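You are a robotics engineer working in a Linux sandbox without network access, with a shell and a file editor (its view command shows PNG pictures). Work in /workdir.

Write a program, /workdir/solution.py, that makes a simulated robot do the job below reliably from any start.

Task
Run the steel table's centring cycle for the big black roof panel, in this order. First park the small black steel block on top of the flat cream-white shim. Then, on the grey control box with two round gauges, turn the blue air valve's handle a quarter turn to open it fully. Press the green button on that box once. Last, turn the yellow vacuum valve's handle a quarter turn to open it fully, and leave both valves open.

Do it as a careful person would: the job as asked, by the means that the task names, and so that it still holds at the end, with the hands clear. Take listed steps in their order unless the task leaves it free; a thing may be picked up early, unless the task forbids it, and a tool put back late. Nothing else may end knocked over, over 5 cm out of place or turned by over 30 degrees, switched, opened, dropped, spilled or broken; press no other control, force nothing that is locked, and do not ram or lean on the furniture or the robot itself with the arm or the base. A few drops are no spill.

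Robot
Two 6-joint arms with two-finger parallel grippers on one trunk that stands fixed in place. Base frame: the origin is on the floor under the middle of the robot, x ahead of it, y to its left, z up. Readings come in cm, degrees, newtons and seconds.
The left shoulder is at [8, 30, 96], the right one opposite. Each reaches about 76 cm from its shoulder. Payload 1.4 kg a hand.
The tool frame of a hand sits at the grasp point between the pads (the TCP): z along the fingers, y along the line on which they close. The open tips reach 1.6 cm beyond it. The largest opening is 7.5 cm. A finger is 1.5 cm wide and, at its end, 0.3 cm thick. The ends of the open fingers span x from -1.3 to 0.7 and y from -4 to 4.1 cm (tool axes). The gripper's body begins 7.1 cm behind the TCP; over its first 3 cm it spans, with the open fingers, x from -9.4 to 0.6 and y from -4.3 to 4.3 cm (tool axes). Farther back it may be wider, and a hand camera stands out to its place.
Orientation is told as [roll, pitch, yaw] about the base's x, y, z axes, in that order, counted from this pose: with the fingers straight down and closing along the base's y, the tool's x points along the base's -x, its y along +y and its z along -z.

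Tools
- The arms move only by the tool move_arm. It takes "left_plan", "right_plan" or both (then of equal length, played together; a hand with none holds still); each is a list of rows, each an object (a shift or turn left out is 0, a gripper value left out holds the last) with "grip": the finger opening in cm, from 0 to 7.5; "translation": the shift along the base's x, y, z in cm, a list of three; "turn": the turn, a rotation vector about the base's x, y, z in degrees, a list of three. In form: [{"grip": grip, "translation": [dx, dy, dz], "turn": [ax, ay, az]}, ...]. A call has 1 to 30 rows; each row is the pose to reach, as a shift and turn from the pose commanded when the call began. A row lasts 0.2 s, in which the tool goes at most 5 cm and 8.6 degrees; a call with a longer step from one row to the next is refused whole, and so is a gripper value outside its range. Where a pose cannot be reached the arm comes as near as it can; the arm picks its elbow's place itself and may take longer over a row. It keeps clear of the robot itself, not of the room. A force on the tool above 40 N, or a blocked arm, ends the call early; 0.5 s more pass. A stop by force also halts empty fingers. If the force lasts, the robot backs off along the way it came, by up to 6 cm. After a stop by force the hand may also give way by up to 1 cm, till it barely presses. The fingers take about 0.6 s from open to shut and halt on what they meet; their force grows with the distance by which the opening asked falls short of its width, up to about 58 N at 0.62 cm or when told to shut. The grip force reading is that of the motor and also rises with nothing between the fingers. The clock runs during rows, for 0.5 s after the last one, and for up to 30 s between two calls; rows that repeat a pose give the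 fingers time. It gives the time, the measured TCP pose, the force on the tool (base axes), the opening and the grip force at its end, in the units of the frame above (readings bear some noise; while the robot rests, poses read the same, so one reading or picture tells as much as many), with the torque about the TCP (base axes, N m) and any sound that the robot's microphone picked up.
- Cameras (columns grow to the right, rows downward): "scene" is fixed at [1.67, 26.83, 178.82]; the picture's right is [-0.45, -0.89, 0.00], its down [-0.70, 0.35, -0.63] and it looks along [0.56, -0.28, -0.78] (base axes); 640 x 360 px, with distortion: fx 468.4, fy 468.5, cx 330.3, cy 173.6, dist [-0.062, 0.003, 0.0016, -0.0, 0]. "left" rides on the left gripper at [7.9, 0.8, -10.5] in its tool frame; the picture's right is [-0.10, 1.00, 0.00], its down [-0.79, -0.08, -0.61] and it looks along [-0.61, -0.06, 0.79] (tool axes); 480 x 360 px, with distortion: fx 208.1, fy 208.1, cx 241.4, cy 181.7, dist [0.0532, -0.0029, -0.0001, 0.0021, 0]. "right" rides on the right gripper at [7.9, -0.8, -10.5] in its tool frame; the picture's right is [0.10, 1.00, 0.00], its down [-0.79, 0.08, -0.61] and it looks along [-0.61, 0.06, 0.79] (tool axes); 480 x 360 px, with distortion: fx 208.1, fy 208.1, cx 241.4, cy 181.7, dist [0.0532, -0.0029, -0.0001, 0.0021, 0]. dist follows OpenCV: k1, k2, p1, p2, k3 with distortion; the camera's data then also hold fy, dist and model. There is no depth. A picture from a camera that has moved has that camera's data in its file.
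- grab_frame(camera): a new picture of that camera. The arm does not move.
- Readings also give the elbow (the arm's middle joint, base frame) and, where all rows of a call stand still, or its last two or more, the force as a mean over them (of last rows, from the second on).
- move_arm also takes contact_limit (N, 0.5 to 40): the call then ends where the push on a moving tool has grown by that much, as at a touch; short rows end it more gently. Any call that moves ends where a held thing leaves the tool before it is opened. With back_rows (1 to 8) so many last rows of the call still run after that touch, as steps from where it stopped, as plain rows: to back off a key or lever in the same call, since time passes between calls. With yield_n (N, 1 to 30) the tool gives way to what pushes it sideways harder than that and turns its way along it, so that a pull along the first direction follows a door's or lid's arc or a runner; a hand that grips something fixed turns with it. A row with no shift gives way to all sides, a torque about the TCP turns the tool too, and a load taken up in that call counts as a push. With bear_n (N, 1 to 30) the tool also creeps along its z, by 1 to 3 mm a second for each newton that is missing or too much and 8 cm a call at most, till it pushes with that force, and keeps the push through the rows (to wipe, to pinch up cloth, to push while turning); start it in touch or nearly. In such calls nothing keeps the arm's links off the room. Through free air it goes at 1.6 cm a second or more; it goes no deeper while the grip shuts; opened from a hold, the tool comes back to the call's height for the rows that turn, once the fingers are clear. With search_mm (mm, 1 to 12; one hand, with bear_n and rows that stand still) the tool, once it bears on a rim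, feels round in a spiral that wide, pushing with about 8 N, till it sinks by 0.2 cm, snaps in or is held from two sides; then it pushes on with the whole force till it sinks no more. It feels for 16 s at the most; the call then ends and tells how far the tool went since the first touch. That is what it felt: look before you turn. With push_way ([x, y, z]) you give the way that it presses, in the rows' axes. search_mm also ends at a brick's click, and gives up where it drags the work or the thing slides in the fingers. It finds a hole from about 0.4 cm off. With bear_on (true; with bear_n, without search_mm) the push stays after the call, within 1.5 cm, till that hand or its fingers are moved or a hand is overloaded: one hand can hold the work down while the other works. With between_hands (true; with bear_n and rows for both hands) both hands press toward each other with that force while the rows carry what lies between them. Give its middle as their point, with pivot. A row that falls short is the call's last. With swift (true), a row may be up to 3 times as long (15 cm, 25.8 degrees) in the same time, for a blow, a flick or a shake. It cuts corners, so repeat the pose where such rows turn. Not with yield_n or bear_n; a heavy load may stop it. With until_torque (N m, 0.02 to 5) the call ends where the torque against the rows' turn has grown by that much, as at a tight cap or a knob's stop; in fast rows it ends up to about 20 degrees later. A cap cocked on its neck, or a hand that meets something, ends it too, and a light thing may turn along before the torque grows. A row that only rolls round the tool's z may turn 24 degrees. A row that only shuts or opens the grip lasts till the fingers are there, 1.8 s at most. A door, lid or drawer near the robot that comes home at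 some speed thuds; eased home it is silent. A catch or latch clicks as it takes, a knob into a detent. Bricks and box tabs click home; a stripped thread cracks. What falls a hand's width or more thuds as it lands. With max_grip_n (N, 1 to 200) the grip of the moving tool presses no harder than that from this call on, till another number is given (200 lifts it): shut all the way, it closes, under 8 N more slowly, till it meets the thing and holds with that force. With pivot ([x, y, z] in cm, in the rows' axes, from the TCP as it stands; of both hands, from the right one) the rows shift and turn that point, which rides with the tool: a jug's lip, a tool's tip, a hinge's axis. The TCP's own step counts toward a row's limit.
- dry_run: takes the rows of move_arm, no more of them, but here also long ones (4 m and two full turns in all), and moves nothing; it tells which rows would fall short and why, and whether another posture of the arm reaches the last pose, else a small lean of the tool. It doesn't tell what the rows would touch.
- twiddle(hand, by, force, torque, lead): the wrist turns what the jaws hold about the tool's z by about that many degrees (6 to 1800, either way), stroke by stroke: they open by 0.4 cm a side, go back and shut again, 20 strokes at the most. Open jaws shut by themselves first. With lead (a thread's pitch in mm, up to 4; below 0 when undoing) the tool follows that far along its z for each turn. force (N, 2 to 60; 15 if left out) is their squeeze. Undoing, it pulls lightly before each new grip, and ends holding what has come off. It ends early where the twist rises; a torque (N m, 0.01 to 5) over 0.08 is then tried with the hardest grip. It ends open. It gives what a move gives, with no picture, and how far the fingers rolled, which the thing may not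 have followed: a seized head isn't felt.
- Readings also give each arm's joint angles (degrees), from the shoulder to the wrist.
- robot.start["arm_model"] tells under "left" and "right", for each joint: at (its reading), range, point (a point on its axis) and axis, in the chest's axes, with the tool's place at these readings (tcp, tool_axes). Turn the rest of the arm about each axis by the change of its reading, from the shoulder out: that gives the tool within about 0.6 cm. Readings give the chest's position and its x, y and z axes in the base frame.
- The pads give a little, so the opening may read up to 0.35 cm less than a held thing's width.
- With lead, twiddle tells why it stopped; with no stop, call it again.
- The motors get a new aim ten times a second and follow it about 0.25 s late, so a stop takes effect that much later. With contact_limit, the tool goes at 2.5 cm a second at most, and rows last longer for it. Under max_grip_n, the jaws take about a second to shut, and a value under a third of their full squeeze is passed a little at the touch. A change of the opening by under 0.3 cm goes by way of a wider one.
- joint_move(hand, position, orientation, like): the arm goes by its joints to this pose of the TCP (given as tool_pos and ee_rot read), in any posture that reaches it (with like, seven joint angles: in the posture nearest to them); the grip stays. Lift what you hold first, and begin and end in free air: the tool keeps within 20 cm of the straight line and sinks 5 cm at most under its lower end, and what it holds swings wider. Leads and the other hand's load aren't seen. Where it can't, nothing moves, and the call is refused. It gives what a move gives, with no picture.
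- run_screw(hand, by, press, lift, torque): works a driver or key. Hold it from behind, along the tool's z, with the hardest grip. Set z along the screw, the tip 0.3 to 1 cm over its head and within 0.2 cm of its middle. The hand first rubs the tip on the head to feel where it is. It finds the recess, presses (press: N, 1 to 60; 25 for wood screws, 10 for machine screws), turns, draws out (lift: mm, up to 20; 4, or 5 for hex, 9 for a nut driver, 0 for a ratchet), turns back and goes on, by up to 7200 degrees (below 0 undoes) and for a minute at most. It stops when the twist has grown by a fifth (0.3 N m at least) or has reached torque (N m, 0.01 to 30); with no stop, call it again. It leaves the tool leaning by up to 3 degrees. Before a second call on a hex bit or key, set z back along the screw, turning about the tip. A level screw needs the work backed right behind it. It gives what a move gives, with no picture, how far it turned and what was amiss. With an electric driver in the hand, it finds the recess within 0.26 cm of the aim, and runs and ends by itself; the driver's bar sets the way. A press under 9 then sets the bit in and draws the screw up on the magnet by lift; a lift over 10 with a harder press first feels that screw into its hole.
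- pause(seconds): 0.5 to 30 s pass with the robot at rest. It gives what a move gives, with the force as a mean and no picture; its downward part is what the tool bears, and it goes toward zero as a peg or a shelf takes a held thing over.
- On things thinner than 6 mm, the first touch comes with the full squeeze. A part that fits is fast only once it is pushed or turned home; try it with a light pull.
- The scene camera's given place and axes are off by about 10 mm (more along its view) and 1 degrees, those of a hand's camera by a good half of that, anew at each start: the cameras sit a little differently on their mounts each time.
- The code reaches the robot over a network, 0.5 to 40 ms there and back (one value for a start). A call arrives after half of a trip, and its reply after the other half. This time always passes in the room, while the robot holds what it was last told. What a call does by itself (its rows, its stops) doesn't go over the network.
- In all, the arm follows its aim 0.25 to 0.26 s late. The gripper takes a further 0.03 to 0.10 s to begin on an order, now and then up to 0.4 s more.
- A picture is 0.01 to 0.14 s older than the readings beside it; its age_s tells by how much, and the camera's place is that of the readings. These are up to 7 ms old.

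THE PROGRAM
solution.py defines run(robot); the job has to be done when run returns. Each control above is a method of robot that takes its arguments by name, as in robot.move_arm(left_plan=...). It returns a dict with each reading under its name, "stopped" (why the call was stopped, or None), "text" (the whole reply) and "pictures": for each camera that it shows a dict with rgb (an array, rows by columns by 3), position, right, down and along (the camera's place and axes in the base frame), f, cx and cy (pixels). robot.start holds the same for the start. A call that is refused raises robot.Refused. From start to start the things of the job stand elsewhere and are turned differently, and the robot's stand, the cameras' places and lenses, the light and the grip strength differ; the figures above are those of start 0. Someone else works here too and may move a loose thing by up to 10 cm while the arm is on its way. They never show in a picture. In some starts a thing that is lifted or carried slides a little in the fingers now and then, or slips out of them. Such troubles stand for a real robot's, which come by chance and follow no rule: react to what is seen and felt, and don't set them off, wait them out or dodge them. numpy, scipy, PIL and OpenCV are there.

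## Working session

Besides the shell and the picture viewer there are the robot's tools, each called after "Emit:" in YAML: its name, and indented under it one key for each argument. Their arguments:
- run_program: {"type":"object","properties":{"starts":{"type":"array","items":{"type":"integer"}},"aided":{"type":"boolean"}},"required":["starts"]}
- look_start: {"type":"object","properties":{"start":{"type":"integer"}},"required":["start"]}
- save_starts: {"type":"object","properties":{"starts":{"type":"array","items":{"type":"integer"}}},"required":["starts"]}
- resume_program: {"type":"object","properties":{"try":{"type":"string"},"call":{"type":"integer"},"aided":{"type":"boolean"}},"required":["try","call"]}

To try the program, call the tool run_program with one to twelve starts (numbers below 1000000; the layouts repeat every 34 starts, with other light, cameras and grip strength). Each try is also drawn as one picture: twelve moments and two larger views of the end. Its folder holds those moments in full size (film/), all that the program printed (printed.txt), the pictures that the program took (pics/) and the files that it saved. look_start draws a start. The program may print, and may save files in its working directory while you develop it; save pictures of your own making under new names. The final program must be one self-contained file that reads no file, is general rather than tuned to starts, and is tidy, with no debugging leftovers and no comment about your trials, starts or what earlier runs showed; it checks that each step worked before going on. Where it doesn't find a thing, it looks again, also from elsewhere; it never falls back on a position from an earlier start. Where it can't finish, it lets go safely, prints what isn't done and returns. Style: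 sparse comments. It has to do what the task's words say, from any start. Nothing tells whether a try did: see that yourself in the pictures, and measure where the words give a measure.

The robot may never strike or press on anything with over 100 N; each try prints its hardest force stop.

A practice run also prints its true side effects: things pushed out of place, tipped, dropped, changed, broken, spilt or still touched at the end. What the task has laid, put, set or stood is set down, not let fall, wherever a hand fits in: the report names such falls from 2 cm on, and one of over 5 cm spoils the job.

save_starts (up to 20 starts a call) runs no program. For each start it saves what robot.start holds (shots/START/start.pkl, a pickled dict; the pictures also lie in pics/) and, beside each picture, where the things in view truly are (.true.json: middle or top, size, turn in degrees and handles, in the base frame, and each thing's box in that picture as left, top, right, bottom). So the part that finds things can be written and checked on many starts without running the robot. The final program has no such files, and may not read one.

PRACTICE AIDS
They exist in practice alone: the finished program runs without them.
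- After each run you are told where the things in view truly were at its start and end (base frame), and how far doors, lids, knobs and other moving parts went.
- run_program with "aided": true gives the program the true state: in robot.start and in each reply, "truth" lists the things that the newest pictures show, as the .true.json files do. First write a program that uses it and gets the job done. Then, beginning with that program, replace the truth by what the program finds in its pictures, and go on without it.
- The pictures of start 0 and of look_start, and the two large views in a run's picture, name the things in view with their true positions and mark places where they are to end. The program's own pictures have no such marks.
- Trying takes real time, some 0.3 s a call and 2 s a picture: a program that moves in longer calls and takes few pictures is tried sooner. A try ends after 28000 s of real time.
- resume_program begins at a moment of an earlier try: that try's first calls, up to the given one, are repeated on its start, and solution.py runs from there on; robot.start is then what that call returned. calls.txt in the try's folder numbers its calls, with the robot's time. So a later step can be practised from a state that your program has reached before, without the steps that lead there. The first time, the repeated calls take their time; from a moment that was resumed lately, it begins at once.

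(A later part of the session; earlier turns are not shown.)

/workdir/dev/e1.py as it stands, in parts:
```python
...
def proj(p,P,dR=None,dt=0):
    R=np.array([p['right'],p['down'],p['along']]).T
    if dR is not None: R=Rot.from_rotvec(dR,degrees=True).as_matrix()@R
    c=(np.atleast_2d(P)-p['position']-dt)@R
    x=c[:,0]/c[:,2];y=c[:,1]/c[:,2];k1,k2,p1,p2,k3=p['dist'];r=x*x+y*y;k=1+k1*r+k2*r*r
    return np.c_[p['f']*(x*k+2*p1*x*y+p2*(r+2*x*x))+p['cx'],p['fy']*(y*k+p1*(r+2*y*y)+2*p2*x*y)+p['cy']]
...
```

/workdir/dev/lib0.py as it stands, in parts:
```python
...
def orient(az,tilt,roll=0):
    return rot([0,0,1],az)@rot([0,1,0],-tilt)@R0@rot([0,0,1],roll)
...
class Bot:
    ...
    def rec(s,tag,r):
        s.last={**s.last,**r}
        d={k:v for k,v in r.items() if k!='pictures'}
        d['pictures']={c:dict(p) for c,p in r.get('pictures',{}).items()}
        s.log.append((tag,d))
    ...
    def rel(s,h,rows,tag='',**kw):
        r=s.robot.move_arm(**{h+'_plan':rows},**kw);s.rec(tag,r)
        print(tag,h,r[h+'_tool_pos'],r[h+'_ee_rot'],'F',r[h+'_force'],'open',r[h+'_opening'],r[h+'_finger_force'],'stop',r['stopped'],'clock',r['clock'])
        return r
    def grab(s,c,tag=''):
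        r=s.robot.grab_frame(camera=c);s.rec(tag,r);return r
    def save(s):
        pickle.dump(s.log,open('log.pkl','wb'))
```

View /workdir/v/a.png

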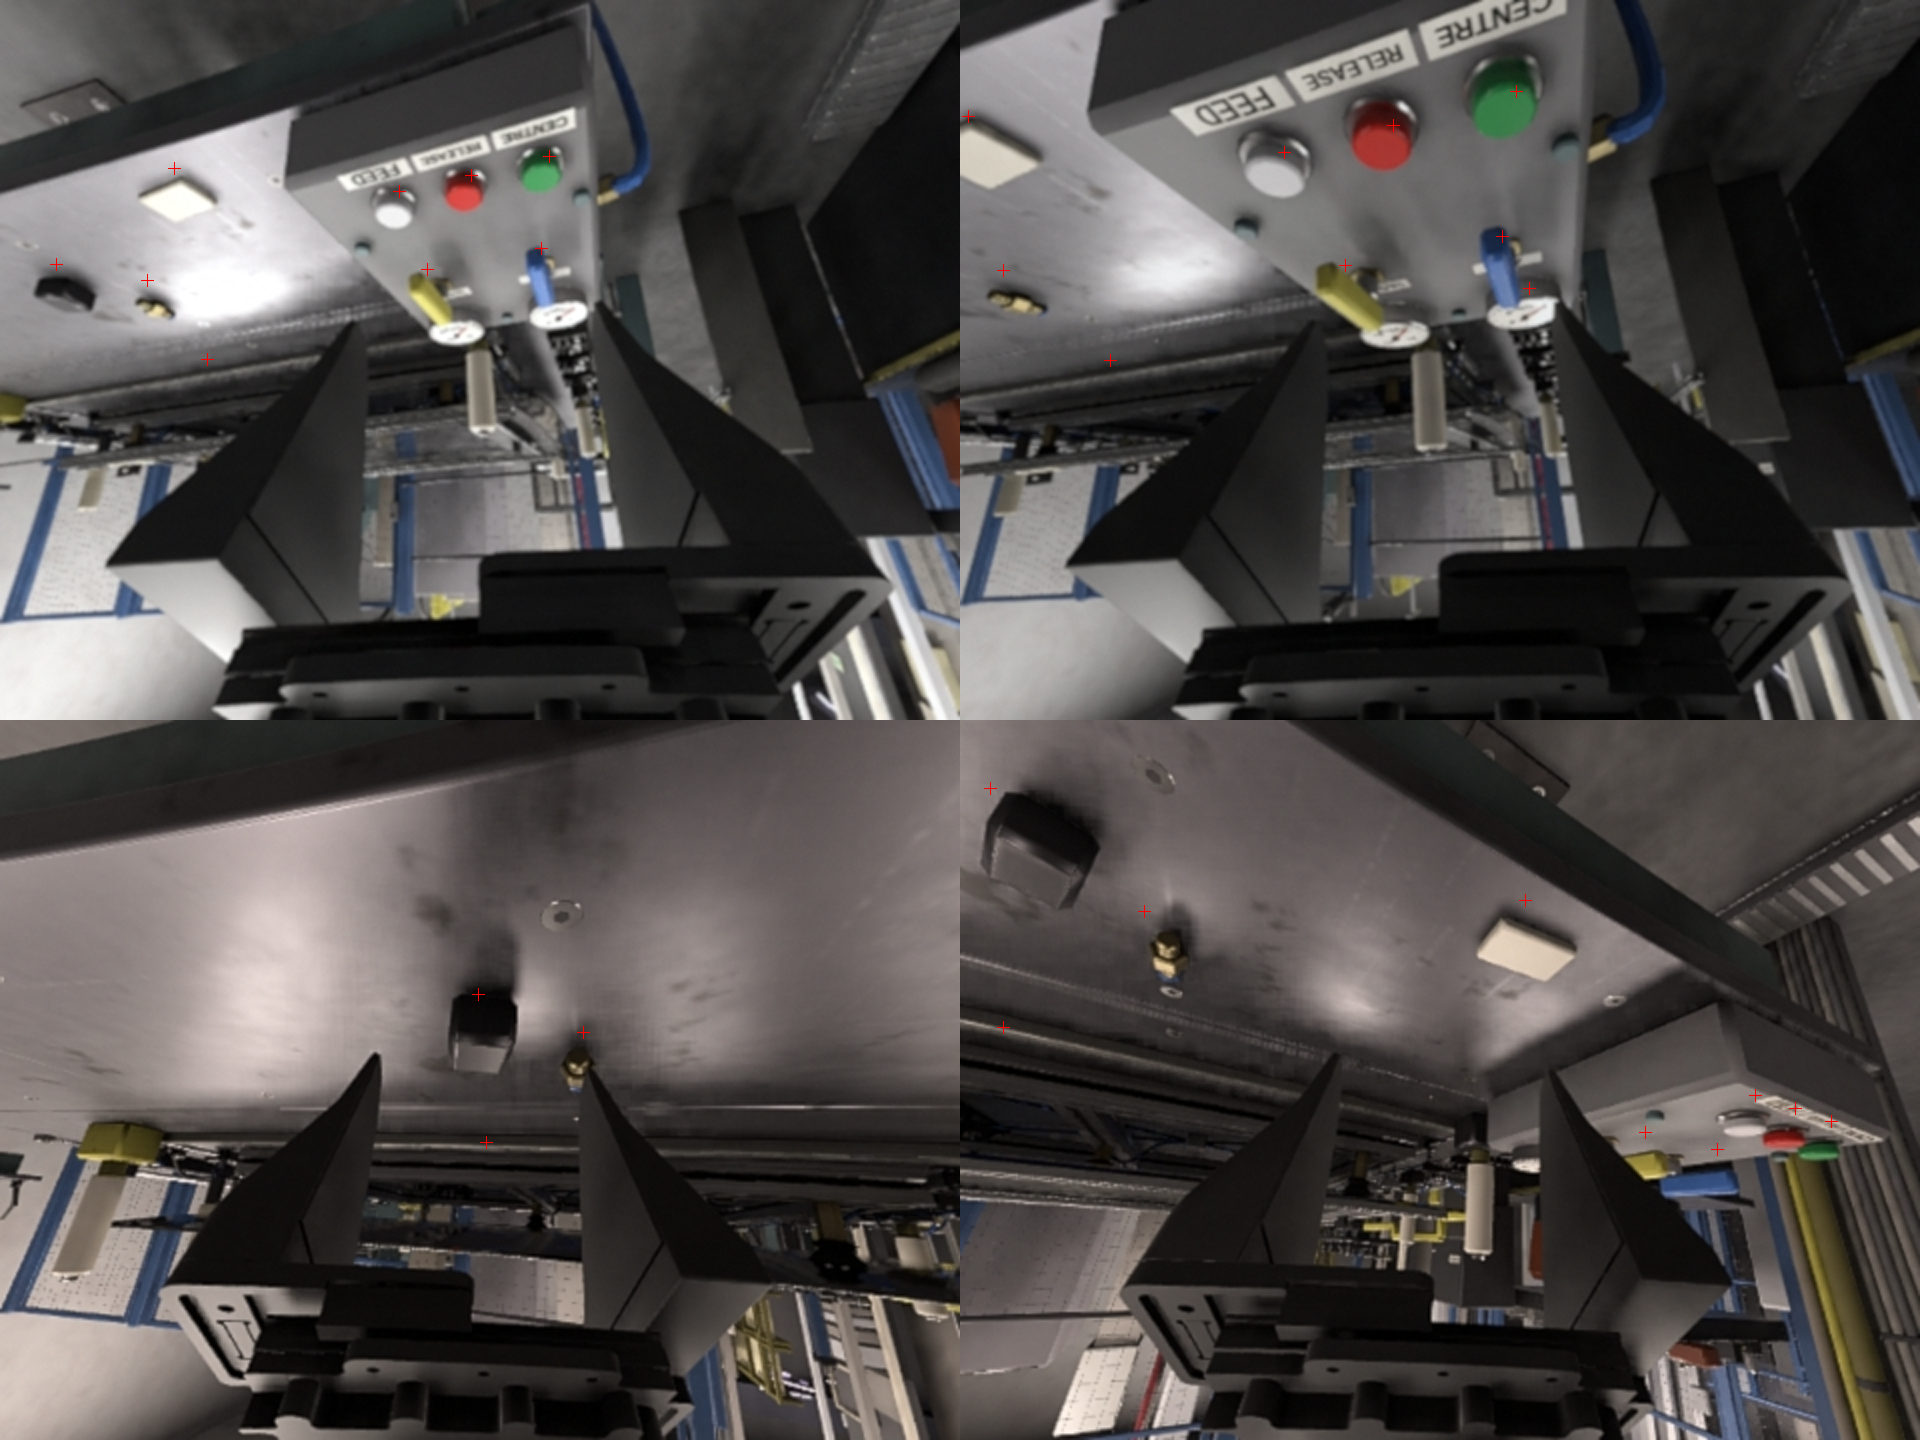

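```bash
cd /workdir; cat > dev/e2.py <<'E'
import sys;sys.path.insert(0,'dev')
from e1 import *
R0=np.diag([-1.,1,-1])
ims=[]
for i in range(12):
    s=pickle.load(open(f'shots/{i}/start.pkl','rb'))
    for h in ('left','right'):
        p=s['pictures'][h];R=Rot.from_euler('xyz',s[h+'_ee_rot'],degrees=True).as_matrix()@R0;t=np.array(s[h+'_tool_pos'])
        print(i,h,R.T@(p['position']-t),R.T@p['along'],R.T@p['right'],p['f'],p['cx'],p['cy'],p['dist'])
        im=(255*(p['rgb'][...,::-1]/255.)**.6).astype(np.uint8)
        im=cv2.resize(im[130:220,160:320],None,fx=3,fy=3,interpolation=cv2.INTER_CUBIC)
        for y in (-3.85,3.85):
          for x in (.7,-1.3):
            u=proj(p,t+R@[x,y,1.6])[0]
            cv2.drawMarker(im,tuple(int(v) for v in (u+.5-[160,130])*3),(0,0,255),0,10)
        ims.append(im)
cv2.imwrite('v/a.png',np.vstack([np.hstack(ims[k:k+4]) for k in range(0,24,4)]))
E
python3 dev/e2.py
```

```text
0 left [  7.89   0.75 -10.53] [-0.61 -0.06  0.79] [-0.1  1.  -0. ] 208.1 241.4 181.7 [ 0.05 -0.   -0.    0.    0.  ]
0 right [  7.9   -0.74 -10.49] [-0.61  0.06  0.79] [0.1 1.  0. ] 208.1 241.4 181.7 [ 0.05 -0.   -0.    0.    0.  ]
1 left [  7.95   0.8  -10.5 ] [-0.61 -0.06  0.79] [-0.1  1.  -0. ] 208.1 241.4 181.7 [ 0.05 -0.   -0.    0.    0.  ]
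1 right [  7.92  -0.79 -10.49] [-0.61  0.06  0.79] [ 0.1  1.  -0. ] 208.1 241.4 181.7 [ 0.05 -0.   -0.    0.    0.  ]
2 left [  7.94   0.77 -10.49] [-0.61 -0.06  0.79] [-0.1  1.  -0. ] 208.1 241.4 181.7 [ 0.05 -0.   -0.    0.    0.  ]
2 right [  7.94  -0.79 -10.48] [-0.61  0.06  0.79] [ 0.1  1.  -0. ] 208.1 241.4 181.7 [ 0.05 -0.   -0.    0.    0.  ]
3 left [  7.88   0.8  -10.51] [-0.61 -0.06  0.79] [-0.1  1.   0. ] 208.1 241.4 181.7 [ 0.05 -0.   -0.    0.    0.  ]
3 right [  7.95  -0.78 -10.5 ] [-0.61  0.06  0.79] [0.1 1.  0. ] 208.1 241.4 181.7 [ 0.05 -0.   -0.    0.    0.  ]
4 left [  7.93   0.73 -10.52] [-0.61 -0.06  0.79] [-0.1  1.   0. ] 208.1 241.4 181.7 [ 0.05 -0.   -0.    0.    0.  ]
4 right [  7.9   -0.77 -10.51] [-0.61  0.06  0.79] [0.1 1.  0. ] 208.1 241.4 181.7 [ 0.05 -0.   -0.    0.    0.  ]
5 left [  7.93   0.72 -10.51] [-0.61 -0.06  0.79] [-0.1  1.   0. ] 208.1 241.4 181.7 [ 0.05 -0.   -0.    0.    0.  ]
5 right [  7.91  -0.79 -10.5 ] [-0.61  0.06  0.79] [0.1 1.  0. ] 208.1 241.4 181.7 [ 0.05 -0.   -0.    0.    0.  ]
6 left [  7.86   0.79 -10.52] [-0.61 -0.06  0.79] [-0.1  1.   0. ] 208.1 241.4 181.7 [ 0.05 -0.   -0.    0.    0.  ]
6 right [  8.01  -0.75 -10.43] [-0.61  0.06  0.79] [ 0.1  1.  -0. ] 208.1 241.4 181.7 [ 0.05 -0.   -0.    0.    0.  ]
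7 left [  7.92   0.77 -10.51] [-0.61 -0.06  0.79] [-0.1  1.   0. ] 208.1 241.4 181.7 [ 0.05 -0.   -0.    0.    0.  ]
7 right [  7.89  -0.78 -10.48] [-0.61  0.06  0.79] [0.1 1.  0. ] 208.1 241.4 181.7 [ 0.05 -0.   -0.    0.    0.  ]
8 left [  7.82   0.75 -10.51] [-0.61 -0.06  0.79] [-0.1  1.  -0. ] 208.1 241.4 181.7 [ 0.05 -0.   -0.    0.    0.  ]
8 right [  7.93  -0.77 -10.47] [-0.61  0.06  0.79] [ 0.1  1.  -0. ] 208.1 241.4 181.7 [ 0.05 -0.   -0.    0.    0.  ]
9 left [  7.95   0.73 -10.53] [-0.61 -0.06  0.79] [-0.1  1.   0. ] 208.1 241.4 181.7 [ 0.05 -0.   -0.    0.    0.  ]
9 right [  7.9   -0.79 -10.49] [-0.61  0.06  0.79] [ 0.1  1.  -0. ] 208.1 241.4 181.7 [ 0.05 -0.   -0.    0.    0.  ]
10 left [  7.87   0.76 -10.5 ] [-0.61 -0.06  0.79] [-0.1  1.   0. ] 208.1 241.4 181.7 [ 0.05 -0.   -0.    0.    0.  ]
10 right [  7.86  -0.73 -10.43] [-0.61  0.06  0.79] [0.1 1.  0. ] 208.1 241.4 181.7 [ 0.05 -0.   -0.    0.    0.  ]
11 left [  7.94   0.74 -10.52] [-0.61 -0.06  0.79] [-0.1  1.  -0. ] 208.1 241.4 181.7 [ 0.05 -0.   -0.    0.    0.  ]
11 right [  7.91  -0.79 -10.5 ] [-0.61  0.06  0.79] [ 0.1  1.  -0. ] 208.1 241.4 181.7 [ 0.05 -0.   -0.    0.    0.  ]
```

View /workdir/v/a.png

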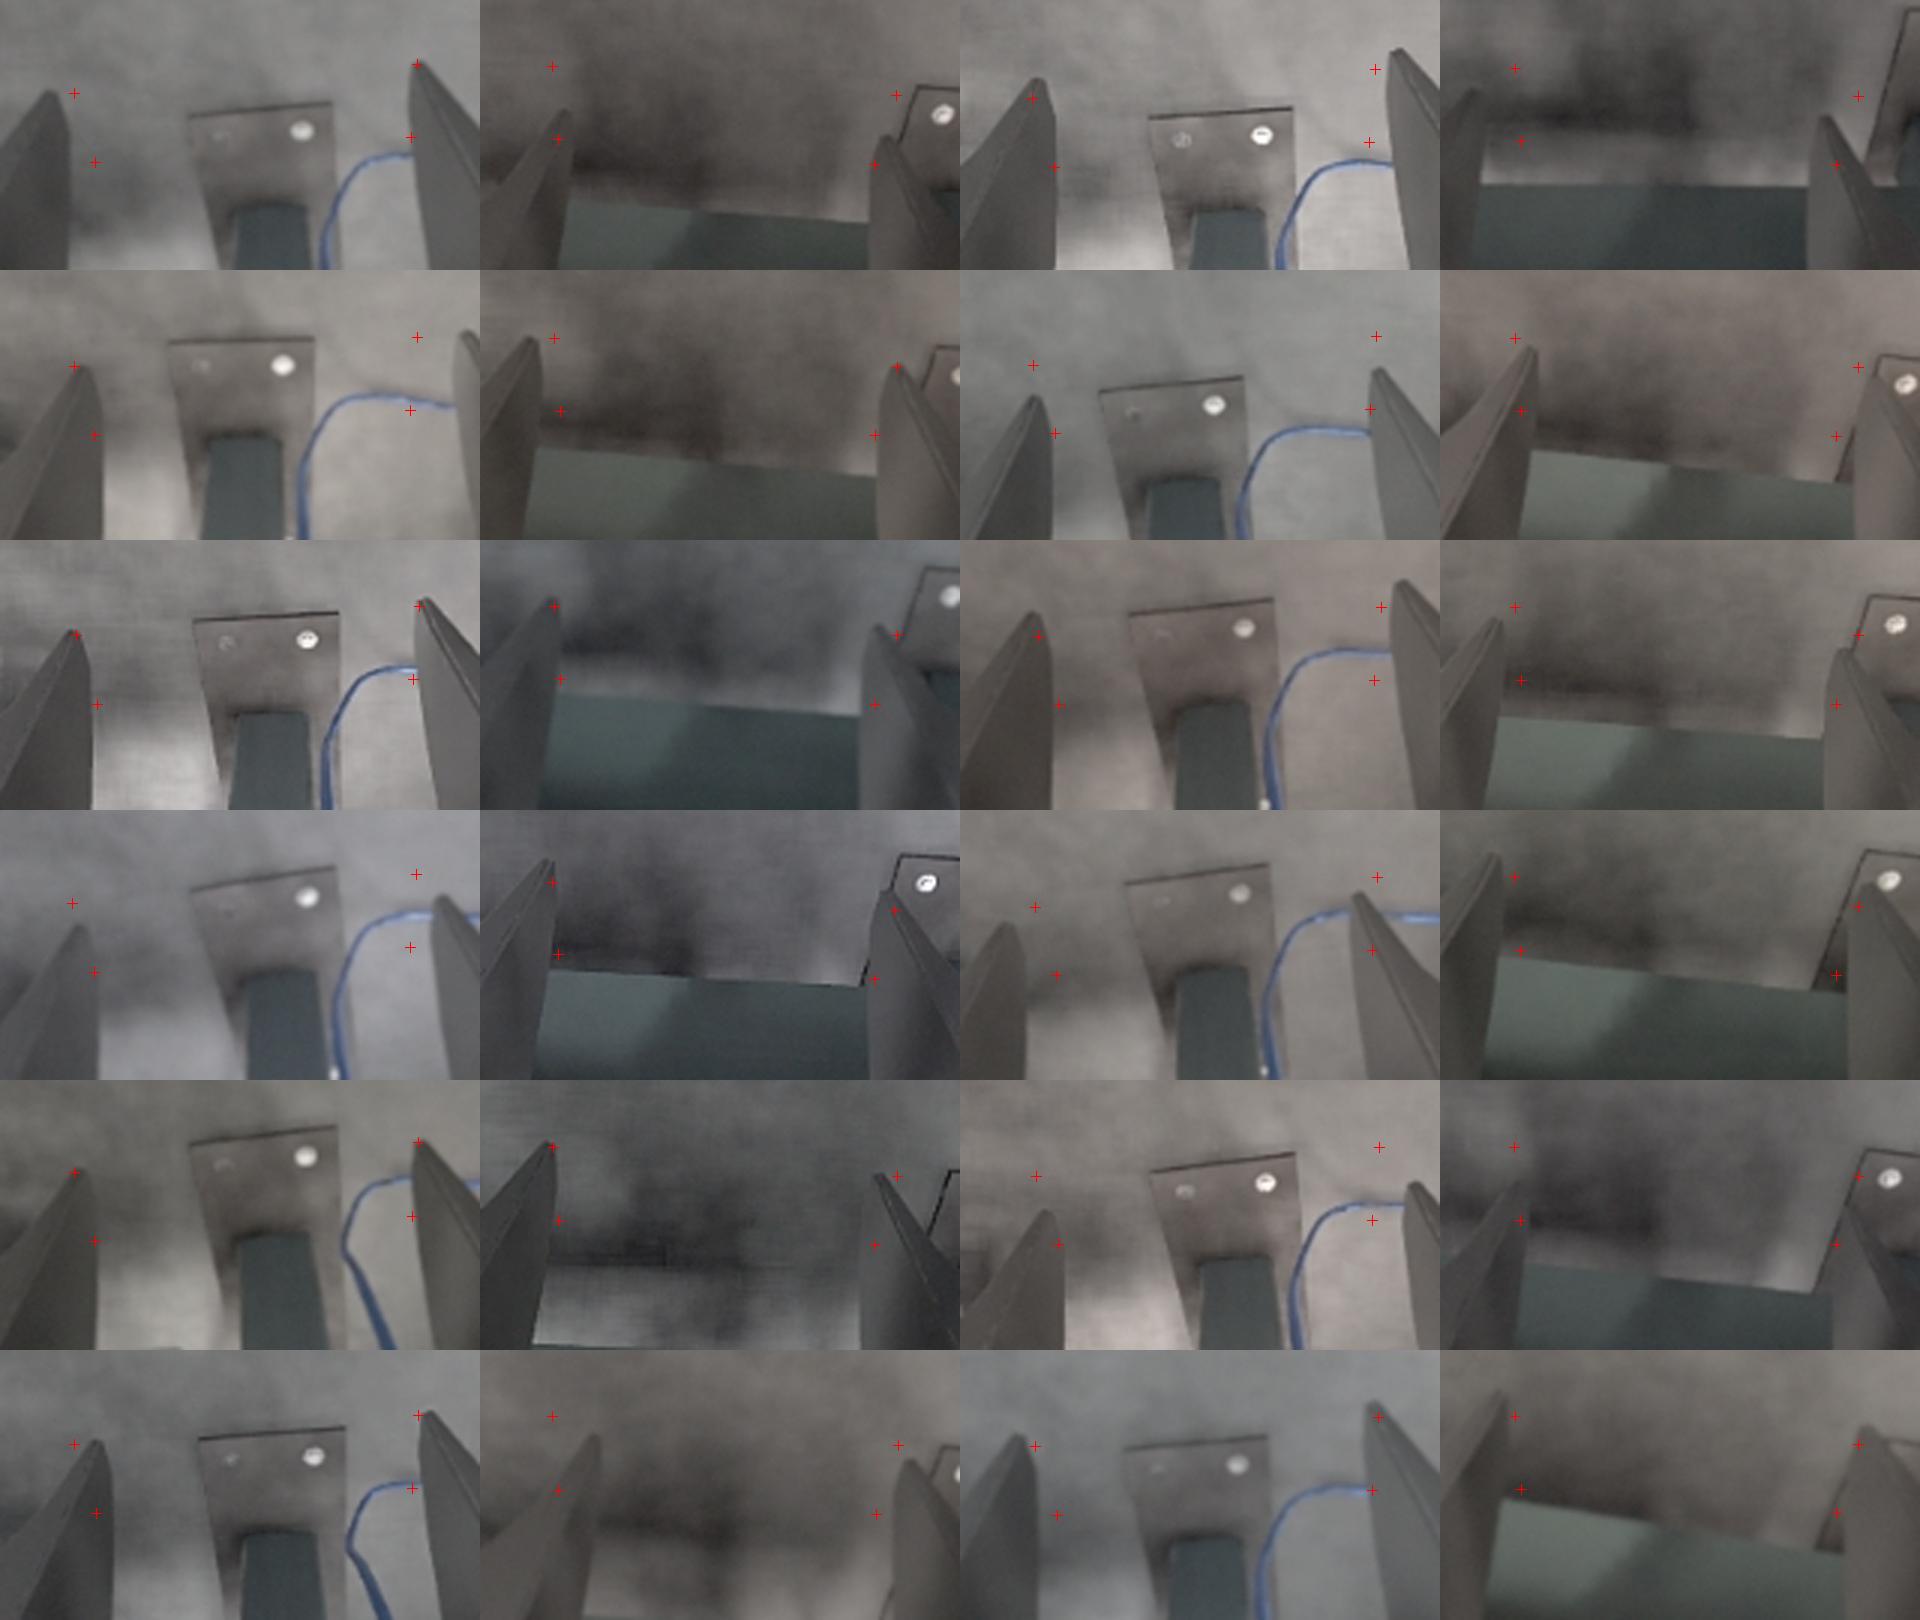

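```bash
cd /workdir; cat dev/lib0.py > solution.py; cat >> solution.py <<'E'
def run(robot):
    b=Bot(robot)
    T={t['name']:t for t in robot.start['truth']}
    b.rec('start',robot.start)
    def go(h,*a,**k):
        b.go(h,*a,**k);r=b.grab(h,k['tag'])
    b.go('left',[30,30,104],orient(0,25),tag='up')
    b.go('right',[36,-30,102],orient(0,25),tag='up')
    g=np.array(T['air valve']['pivot'])-[60.5,23.5,96.3]
    for k,(p,o,gr) in enumerate([([40,22,112],(-10,35),7.5),([46,20,108],(-10,35),7.5),([46,20,108],(-10,35),3),([46,20,108],(-10,35),0),([50,20,106],(-10,45),0),([52,22,104],(-10,45),0),([47,22,104],(-10,35,30),0),([47,22,104],(-10,35,-30),0),([47,22,103],(0,30,70),0),([47,22,103],(-20,30,-70),0),([47,18,105],(20,35),7.5),([47,18,105],(-45,35),7.5),([44,5,104],(-35,35),7.5),([50,0,100],(-35,45),7.5),([40,22,108],(-10,30),7.5)]):
        go('left',g+p,orient(*o),grip=gr,tag=f'L{k}')
    b.go('left',[30,32,104],orient(0,25),tag='up')
    B=np.array(T['setting block']['centre']);S=np.array(T['nylon shim']['centre'])
    def rad(P): 
        d=P[:2]-[6,-30];return np.degrees(np.arctan2(d[1],d[0])),np.hypot(*d)
    go('right',[42,-20,106],orient(15,30),tag='R0')
    k=1
    for P in (B,S):
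        a,r=rad(P)
        for da,th,back,z,gr in [(0,40,6,104,7.5),(0,40,4,99,7.5),(0,40,2,96,7.5),(0,45,2,96,3),(30,40,5,99,7.5),(-30,40,5,99,7.5),(0,30,9,100,0)]:
            u=np.array([np.cos(np.radians(a+da)),np.sin(np.radians(a+da))])
            go('right',[*(P[:2]-back*u),z],orient(a+da,th),grip=gr,tag=f'R{k}');k+=1
    for P in ([52,-40],[64,-40]):
        go('right',[*P,98],orient(-10,45),grip=7.5,tag='T0')
        go('right',[*P,94],orient(-10,45),tag='T1')
        for j in range(7):
            b.rel('right',[{'translation':[0,0,-.25]},{'translation':[0,0,-.5]}],tag='down')
        b.grab('right','touch');b.grab('scene','touch')
        b.rel('right',[{'translation':[0,0,3]}],tag='up')
        b.rel('right',[{'translation':[0,0,-.5*k]} for k in range(1,9)],tag='cl',contact_limit=6)
        print(b.last['text'])
        b.rel('right',[{'translation':[0,0,3]}],tag='up')
    b.save()
E
```

```text
(no output)
```

Emit:
run_program:
  starts: [0,3,9]
  aided: true

```text
start 0: the program ran to its end; ended at 83 s after 95 calls; force stops 0; side effects: none; picture: runs/006_start0/film.png
truly, at the start (base frame, cm): setting block middle [56.4, -26.9, 91.2], turned 161.0 degrees; nylon shim middle [49.6, -4.5, 90.4], turned 96.0 degrees; air valve middle [58.6, 23.5, 98.7], turned to 0.0 degrees (shut 0.0, open 90.0); green centre button middle [49.5, 25.0, 96.9], slid to -0.0 (shut 0.0, open 0.4); vacuum valve middle [58.6, 14.0, 98.7], turned to 0.0 degrees (shut 0.0, open 90.0); red release button middle [49.5, 20.0, 96.9], slid to -0.0 (shut 0.0, open 0.4); brass air union middle [62.0, -22.5, 90.9], turned 0.0 degrees; white feed button middle [49.5, 15.0, 96.9], slid to -0.0 (shut 0.0, open 0.4); centring pusher middle [79.7, -32.3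, 94.3], slid to 0.0 (shut 0.0, open 4.5)
truly, at the end (base frame, cm): setting block middle [56.4, -26.9, 91.2], turned 161.0 degrees; nylon shim middle [49.6, -4.5, 90.4], turned 96.0 degrees; air valve middle [58.6, 23.5, 98.7], turned to 0.0 degrees (shut 0.0, open 90.0); green centre button middle [49.5, 25.0, 96.9], slid to -0.0 (shut 0.0, open 0.4); vacuum valve middle [58.6, 14.0, 98.7], turned to 0.0 degrees (shut 0.0, open 90.0); centring pusher middle [79.7, -32.3, 94.3], slid to 0.0 (shut 0.0, open 4.5); brass air union middle [62.0, -22.5, 90.9], turned 0.0 degrees; red release button middle [49.5, 20.0, 96.9], slid to -0.0 (shut 0.0, open 0.4); white feed button middle [49.5, 15.0, 96.9], slid to -0.0 (shut 0.0, open 0.4); white rail slider middle [91.5, -61.8, 102.4], slid to 0.0 (shut 0.0, open 40.0); wing screw middle [102.4, -56.6, 102.0], turned 1.0 degrees
truly, parts that move: air valve turns from 0 (shut) to 90 (open) degrees: 0 at the start, 0 to 0 on the way, 0 at the end; green centre button slides from 0 (shut) to 4 (open) mm: -0 at the start, -0 to -0 on the way, -0 at the end; vacuum valve turns from 0 (shut) to 90 (open) degrees: 0 at the start, 0 to 0 on the way, 0 at the end; red release button slides from 0 (shut) to 4 (open) mm: -0 at the start, -0 to -0 on the way, -0 at the end; white feed button slides from 0 (shut) to 4 (open) mm: -0 at the start, -0 to -0 on the way, -0 at the end; centring pusher slides from 0 (shut) to 45 (open) mm: 0 at the start, 0 to 0 on the way, 0 at the end; gauge needle turns from 0 (shut) to 270 (open) degrees: 0 at the start, 0 to 0 on the way, 0 at the end; gauge needle turns from 0 (shut) to 270 (open) degrees: 0 at the start, 0 to 0 on the way, 0 at the end
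 got
up right [52.04, -39.98, 94.56] [-0.1, -44.4, -9.8] F [0.1, 0.8, -3.3] open 7.48 0.0 stop None clock 70.5
T0 right tgt [ 64. -40.  98.] err [0.18 0.07 1.76] rerr [ 0.1  -1.44  0.16] F [5.7, -1.4, 1.8] stop None pics [] clock 72.2 0.67
T1 right tgt [ 64. -40.  94.] err [-0.15  0.02 -0.93] rerr [0.37 0.85 0.11] F [4.9, -0.9, 1.5] stop None pics [] clock 73.2 0.44
down right [63.85, -39.95, 92.59] [0.3, -44.1, -10.1] F [4.5, -1.0, 1.5] open 7.48 0.0 stop None clock 74.2
down right [63.85, -40.07, 92.54] [0.1, -44.3, -10.1] F [7.3, -1.3, 4.4] open 7.47 0.0 stop None clock 75.2
down right [63.89, -40.09, 92.47] [-0.1, -44.6, -10.1] F [6.1, -1.9, 5.8] open 7.47 0.1 stop None clock 76.1
down right [63.91, -40.07, 92.44] [-0.2, -45.1, -10.1] F [3.3, -0.7, 5.8] open 7.47 0.0 stop None clock 77.1
down right [63.87, -40.16, 92.39] [-0.3, -45.6, -10.1] F [3.1, 0.5, 6.1] open 7.47 0.1 stop None clock 78.0
down right [64.0, -40.22, 92.36] [-0.4, -45.9, -10.1] F [0.9, -0.2, 6.3] open 7.47 0.0 stop None clock 79.0
down right [64.05, -40.29, 92.34] [-0.4, -46.2, -10.2] F [1.9, 0.0, 8.3] open 7.47 0.0 stop None clock 79.9
up right [63.75, -40.13, 93.22] [-0.4, -45.1, -10.1] F [-11.4, 1.9, -1.8] open 7.48 0.1 stop None clock 80.8
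cl right [63.83, -40.12, 92.52] [-0.5, -44.9, -10.1] F [-6.2, 0.6, -1.1] open 7.48 0.0 stop stopped in row 4 (right hand): the force on the tool changed by as much as was asked; the commanded pose now lies on the row's line, as far along as the tool got clock 82.1
clock: 82.1
left_tool_pos: [30.28, 32.26, 104.56]
left_ee_rot: [0.5, -25.9, 0.3]
left_force: [0.3, -0.7, 0.5]
left_torque: [-0.03, 0.01, 0.01]
left_opening: 7.42
left_finger_force: 0.1
left_joint angles: [-5.7, -18.5, 0.0, 106.0, 66.6, 88.1, -4.9]
left_elbow: [-0.51, 29.35, 120.8]
right_tool_pos: [63.83, -40.12, 92.52]
right_ee_rot: [-0.5, -44.9, -10.1]
right_force: [-6.2, 0.6, -1.1]
right_torque: [-0.03, 0.01, -0.01]
right_opening: 7.48
right_finger_force: 0.0
right_joint angles: [-9.7, 42.4, 0.0, 67.8, 24.9, 90.7, 0.2]
right_elbow: [25.45, -33.51, 115.54]
right joints allow a turn about the tool's z of: [120.0, -120.0]
chest position: [0.01, -0.01, 96.0]
chest axes: [[1.0, 0.0, 0.0], [0.0, 1.0, 0.0], [0.0, 0.0, 1.0]]
stopped in row 4 (right hand): the force on the tool changed by as much as was asked; the commanded pose now lies on the row's line, as far along as the tool got
up right [63.72, -40.08, 95.27] [-0.5, -44.4, -10.1] F [1.7, -0.8, -0.7] open 7.48 0.1 stop None clock 82.8

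start 3: the program ran to its end; ended at 82 s after 95 calls; force stops 0; side effects: none; picture: runs/006_start3/film.png
truly, at the start (base frame, cm): setting block middle [59.6, -20.0, 91.2], turned 79.0 degrees; nylon shim middle [47.8, -5.8, 90.4], turned 27.0 degrees; air valve middle [58.6, 23.5, 98.7], turned to 0.0 degrees (shut 0.0, open 90.0); green centre button middle [49.5, 25.0, 96.9], slid to -0.0 (shut 0.0, open 0.4); vacuum valve middle [58.6, 14.0, 98.7], turned to 0.0 degrees (shut 0.0, open 90.0); red release button middle [49.5, 20.0, 96.9], slid to -0.0 (shut 0.0, open 0.4); white feed button middle [49.5, 15.0, 96.9], slid to -0.0 (shut 0.0, open 0.4); brass air union middle [62.0, -14.8, 90.9], turned 0.0 degrees; gauge needle middle [67.4, 24.6, 98.0], turned to 0.0 degrees (shut 0.0, open 270.0); centring pusher middle [79.7, -32.3, 94.3], slid to 0.0 (shut 0.0, open 4.5); gauge needle middle [67.4, 13.6, 98.0], turned to 0.0 degrees (shut 0.0, open 270.0)
truly, at the end (base frame, cm): setting block middle [59.6, -20.0, 91.2], turned 79.0 degrees; nylon shim middle [47.8, -5.8, 90.4], turned 27.0 degrees; air valve middle [58.6, 23.5, 98.7], turned to 0.0 degrees (shut 0.0, open 90.0); green centre button middle [49.5, 25.0, 96.9], slid to -0.0 (shut 0.0, open 0.4); vacuum valve middle [58.6, 14.0, 98.7], turned to 0.0 degrees (shut 0.0, open 90.0); centring pusher middle [79.7, -32.3, 94.3], slid to 0.0 (shut 0.0, open 4.5); red release button middle [49.5, 20.0, 96.9], slid to -0.0 (shut 0.0, open 0.4); brass air union middle [62.0, -14.8, 90.9], turned 0.0 degrees; white feed button middle [49.5, 15.0, 96.9], slid to -0.0 (shut 0.0, open 0.4); white rail slider middle [91.5, -61.8, 102.4], slid to 0.0 (shut 0.0, open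 40.0); gauge needle middle [67.4, 24.6, 98.0], turned to 0.0 degrees (shut 0.0, open 270.0); gauge needle middle [67.4, 13.6, 98.0], turned to 0.0 degrees (shut 0.0, open 270.0); wing screw middle [102.4, -56.6, 102.0], turned 1.0 degrees
truly, parts that move: air valve turns from 0 (shut) to 90 (open) degrees: 0 at the start, 0 to 0 on the way, 0 at the end; green centre button slides from 0 (shut) to 4 (open) mm: -0 at the start, -0 to -0 on the way, -0 at the end; vacuum valve turns from 0 (shut) to 90 (open) degrees: 0 at the start, 0 to 0 on the way, 0 at the end; red release button slides from 0 (shut) to 4 (open) mm: -0 at the start, -0 to -0 on the way, -0 at the end; white feed button slides from 0 (shut) to 4 (open) mm: -0 at the start, -0 to -0 on the way, -0 at the end; gauge needle turns from 0 (shut) to 270 (open) degrees: 0 at the start, 0 to 0 on the way, 0 at the end; centring pusher slides from 0 (shut) to 45 (open) mm: 0 at the start, 0 to 0 on the way, 0 at the end; gauge needle turns from 0 (shut) to 270 (open) degrees: 0 at the start, 0 to 0 on the way, 0 at the end
ool got
up right [52.13, -39.95, 94.3] [0.7, -44.6, -10.7] F [-1.4, 0.4, -3.6] open 7.48 0.1 stop None clock 70.1
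T0 right tgt [ 64. -40.  98.] err [ 0.1  -0.37  1.48] rerr [-0.12 -1.5   0.04] F [-12.3, 1.8, -4.7] stop None pics [] clock 71.7 0.74
T1 right tgt [ 64. -40.  94.] err [-0.06 -0.3  -0.11] rerr [-0.    0.41  0.03] F [4.8, -1.1, 2.6] stop None pics [] clock 72.6 0.45
down right [63.99, -40.12, 93.51] [-0.3, -44.7, -9.7] F [1.3, -1.8, 2.3] open 7.48 0.1 stop None clock 73.6
down right [64.13, -40.02, 93.18] [-0.3, -44.8, -9.6] F [-0.3, -0.1, 2.1] open 7.48 0.0 stop None clock 74.5
down right [64.13, -40.02, 92.79] [-0.3, -44.8, -9.6] F [-0.3, -1.0, 1.9] open 7.48 0.1 stop None clock 75.5
down right [64.12, -39.97, 92.35] [-0.4, -44.9, -9.6] F [2.0, 0.0, 3.5] open 7.47 0.1 stop None clock 76.4
down right [64.12, -40.0, 92.3] [-0.4, -45.0, -9.6] F [-1.2, 0.3, 4.7] open 7.47 0.1 stop None clock 77.3
down right [64.12, -39.95, 92.33] [-0.4, -45.2, -9.6] F [4.6, -1.4, 8.0] open 7.47 0.1 stop None clock 78.3
down right [64.12, -39.95, 92.3] [-0.4, -45.4, -9.6] F [2.8, -1.9, 9.5] open 7.47 0.1 stop None clock 79.2
up right [63.75, -39.91, 93.0] [-0.3, -44.2, -9.6] F [-8.0, 1.2, -2.0] open 7.48 0.0 stop None clock 80.0
cl right [63.95, -39.93, 92.7] [-0.3, -44.7, -9.6] F [-3.1, 0.2, -0.8] open 7.48 0.0 stop stopped in row 4 (right hand): the force on the tool changed by as much as was asked; the commanded pose now lies on the row's line, as far along as the tool got clock 81.3
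clock: 81.3
left_tool_pos: [30.21, 31.94, 104.43]
left_ee_rot: [0.5, -25.8, 0.1]
left_force: [0.0, -0.5, 0.6]
left_torque: [0.01, 0.01, 0.01]
left_opening: 7.52
left_finger_force: 0.2
left_joint angles: [-5.0, -18.6, 0.0, 106.4, 66.5, 88.4, -4.4]
left_elbow: [-0.52, 29.61, 121.35]
right_tool_pos: [63.95, -39.93, 92.7]
right_ee_rot: [-0.3, -44.7, -9.6]
right_force: [-3.1, 0.2, -0.8]
right_torque: [0.03, -0.02, 0.03]
right_opening: 7.48
right_finger_force: 0.0
right_joint angles: [-9.6, 42.7, 0.0, 66.8, 25.8, 90.3, 0.0]
right_elbow: [25.58, -33.46, 115.63]
right joints allow a turn about the tool's z of: [120.0, -120.0]
chest position: [-0.0, -0.01, 96.02]
chest axes: [[1.0, 0.0, 0.0], [0.0, 1.0, 0.0], [0.0, 0.0, 1.0]]
stopped in row 4 (right hand): the force on the tool changed by as much as was asked; the commanded pose now lies on the row's line, as far along as the tool got
up right [63.93, -39.94, 95.23] [-0.3, -44.5, -9.6] F [-3.1, -0.4, -2.1] open 7.48 0.1 stop None clock 82.0

start 9: the program ran to its end; ended at 78 s after 95 calls; force stops 0; side effects: none; picture: runs/006_start9/film.png
truly, at the start (base frame, cm): setting block middle [55.4, -16.0, 91.2], turned 160.0 degrees; nylon shim middle [56.8, -7.5, 90.4], turned -75.0 degrees; air valve middle [58.6, 23.5, 98.7], turned to 0.0 degrees (shut 0.0, open 90.0); green centre button middle [49.5, 25.0, 96.9], slid to -0.0 (shut 0.0, open 0.4); vacuum valve middle [58.6, 14.0, 98.7], turned to 0.0 degrees (shut 0.0, open 90.0); red release button middle [49.5, 20.0, 96.9], slid to -0.0 (shut 0.0, open 0.4); white feed button middle [49.5, 15.0, 96.9], slid to -0.0 (shut 0.0, open 0.4); brass air union middle [62.0, -16.8, 90.9], turned 0.0 degrees; centring pusher middle [79.7, -32.3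, 94.3], slid to 0.0 (shut 0.0, open 4.5)
truly, at the end (base frame, cm): setting block middle [55.4, -16.0, 91.2], turned 160.0 degrees; nylon shim middle [56.8, -7.5, 90.4], turned -75.0 degrees; air valve middle [58.6, 23.5, 98.7], turned to 0.0 degrees (shut 0.0, open 90.0); green centre button middle [49.5, 25.0, 96.9], slid to -0.0 (shut 0.0, open 0.4); vacuum valve middle [58.6, 14.0, 98.7], turned to 0.0 degrees (shut 0.0, open 90.0); centring pusher middle [79.7, -32.3, 94.3], slid to 0.0 (shut 0.0, open 4.5); brass air union middle [62.0, -16.8, 90.9], turned 0.0 degrees; red release button middle [49.5, 20.0, 96.9], slid to -0.0 (shut 0.0, open 0.4); white feed button middle [49.5, 15.0, 96.9], slid to -0.0 (shut 0.0, open 0.4); white rail slider middle [91.5, -61.8, 102.4], slid to 0.0 (shut 0.0, open 40.0)
truly, parts that move: air valve turns from 0 (shut) to 90 (open) degrees: 0 at the start, 0 to 0 on the way, 0 at the end; green centre button slides from 0 (shut) to 4 (open) mm: -0 at the start, -0 to -0 on the way, -0 at the end; vacuum valve turns from 0 (shut) to 90 (open) degrees: 0 at the start, 0 to 0 on the way, 0 at the end; red release button slides from 0 (shut) to 4 (open) mm: -0 at the start, -0 to -0 on the way, -0 at the end; white feed button slides from 0 (shut) to 4 (open) mm: -0 at the start, -0 to -0 on the way, -0 at the end; centring pusher slides from 0 (shut) to 45 (open) mm: 0 at the start, 0 to 0 on the way, 0 at the end; gauge needle turns from 0 (shut) to 270 (open) degrees: 0 at the start, 0 to 0 on the way, 0 at the end; gauge needle turns from 0 (shut) to 270 (open) degrees: 0 at the start, 0 to 0 on the way, 0 at the end
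l got
up right [51.92, -39.99, 93.93] [0.0, -43.9, -9.7] F [0.7, -0.1, -2.3] open 7.51 0.0 stop None clock 66.3
T0 right tgt [ 64. -40.  98.] err [ 0.06 -0.17  1.41] rerr [-0.16 -1.29  0.07] F [3.9, -0.6, 2.2] stop None pics [] clock 68.0 0.65
T1 right tgt [ 64. -40.  94.] err [ 0.14 -0.09  0.28] rerr [-0.19 -0.27 -0.04] F [2.8, -0.7, 3.3] stop None pics [] clock 69.0 0.43
down right [64.07, -40.04, 93.78] [-0.2, -45.1, -9.9] F [1.2, -0.5, 1.9] open 7.51 0.1 stop None clock 69.9
down right [64.13, -39.98, 93.33] [-0.2, -45.2, -9.8] F [-1.3, -0.1, 0.4] open 7.51 0.0 stop None clock 70.8
down right [64.18, -40.01, 92.9] [-0.2, -45.3, -9.9] F [0.2, 0.6, 2.9] open 7.51 0.1 stop None clock 71.7
down right [64.09, -39.97, 92.33] [-0.2, -45.2, -9.8] F [1.7, -0.9, 2.5] open 7.51 0.0 stop None clock 72.7
down right [64.11, -39.97, 91.92] [-0.2, -45.3, -9.8] F [-0.5, -1.2, 2.1] open 7.51 0.1 stop None clock 73.6
down right [64.13, -39.97, 91.87] [-0.2, -45.4, -9.8] F [-0.1, -0.9, 4.7] open 7.5 0.0 stop None clock 74.5
down right [64.14, -39.97, 91.88] [-0.2, -45.6, -9.8] F [2.9, -1.1, 6.2] open 7.5 0.0 stop None clock 75.4
up right [63.88, -39.9, 92.97] [-0.2, -44.5, -9.8] F [-6.8, 1.0, -2.3] open 7.51 0.0 stop None clock 76.1
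cl right [64.12, -39.94, 92.71] [-0.1, -44.9, -9.8] F [-6.8, 0.0, -1.9] open 7.51 0.1 stop stopped in row 4 (right hand): the force on the tool changed by as much as was asked; the commanded pose now lies on the row's line, as far along as the tool got clock 77.5
clock: 77.5
left_tool_pos: [30.05, 32.12, 104.71]
left_ee_rot: [-0.1, -26.0, 0.2]
left_force: [-0.7, -0.9, 0.2]
left_torque: [0.05, -0.02, 0.01]
left_opening: 7.46
left_finger_force: 0.1
left_joint angles: [-5.9, -18.9, 0.0, 105.9, 67.1, 87.5, -5.1]
left_elbow: [-0.51, 29.37, 120.93]
right_tool_pos: [64.12, -39.94, 92.71]
right_ee_rot: [-0.1, -44.9, -9.8]
right_force: [-6.8, 0.0, -1.9]
right_torque: [0.0, -0.08, 0.03]
right_opening: 7.51
right_finger_force: 0.1
right_joint angles: [-9.6, 43.0, 0.0, 66.4, 25.7, 90.3, 0.1]
right_elbow: [25.92, -33.26, 115.29]
right joints allow a turn about the tool's z of: [120.0, -120.0]
chest position: [0.0, -0.01, 95.98]
chest axes: [[1.0, 0.0, 0.0], [0.0, 1.0, 0.0], [0.0, 0.0, 1.0]]
stopped in row 4 (right hand): the force on the tool changed by as much as was asked; the commanded pose now lies on the row's line, as far along as the tool got
up right [64.08, -39.93, 95.71] [-0.1, -44.4, -10.1] F [-8.4, 1.0, -2.5] open 7.51 0.0 stop None clock 78.2
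```

```bash
cd /workdir; cat > dev/e3.py <<'E'
import sys;sys.path.insert(0,'dev')
from e1 import *
ims=[]
for run,h in (('006_start0','right'),('006_start9','left')):
  log=pickle.load(open(f'runs/{run}/log.pkl','rb'))
  acc={}
  for tag,r in log:
    if 'left_tool_pos' in r: last=r
    if h in r['pictures']:
        acc.setdefault(round(last[h+'_opening']),[]).append(r['pictures'][h]['rgb'])
  print({k:len(v) for k,v in acc.items()})
  acc[7]=acc.get(7,[])+acc.pop(8,[])
  for k in (7,0):
    m=np.mean(acc[k],0)[...,::-1]
    im=(255*(m/255.)**.55).astype(np.uint8)[140:360,40:460]
    im=cv2.resize(im,None,fx=2.25,fy=2.25,interpolation=cv2.INTER_CUBIC)
    ims.append(im)
cv2.imwrite('v/a.png',np.vstack([np.hstack(ims[k:k+2]) for k in range(0,4,2)]))
E
python3 dev/e3.py
```

```text
{8: 5, 3: 2, 7: 13, 0: 2}
{7: 8, 3: 1, 0: 7}
```

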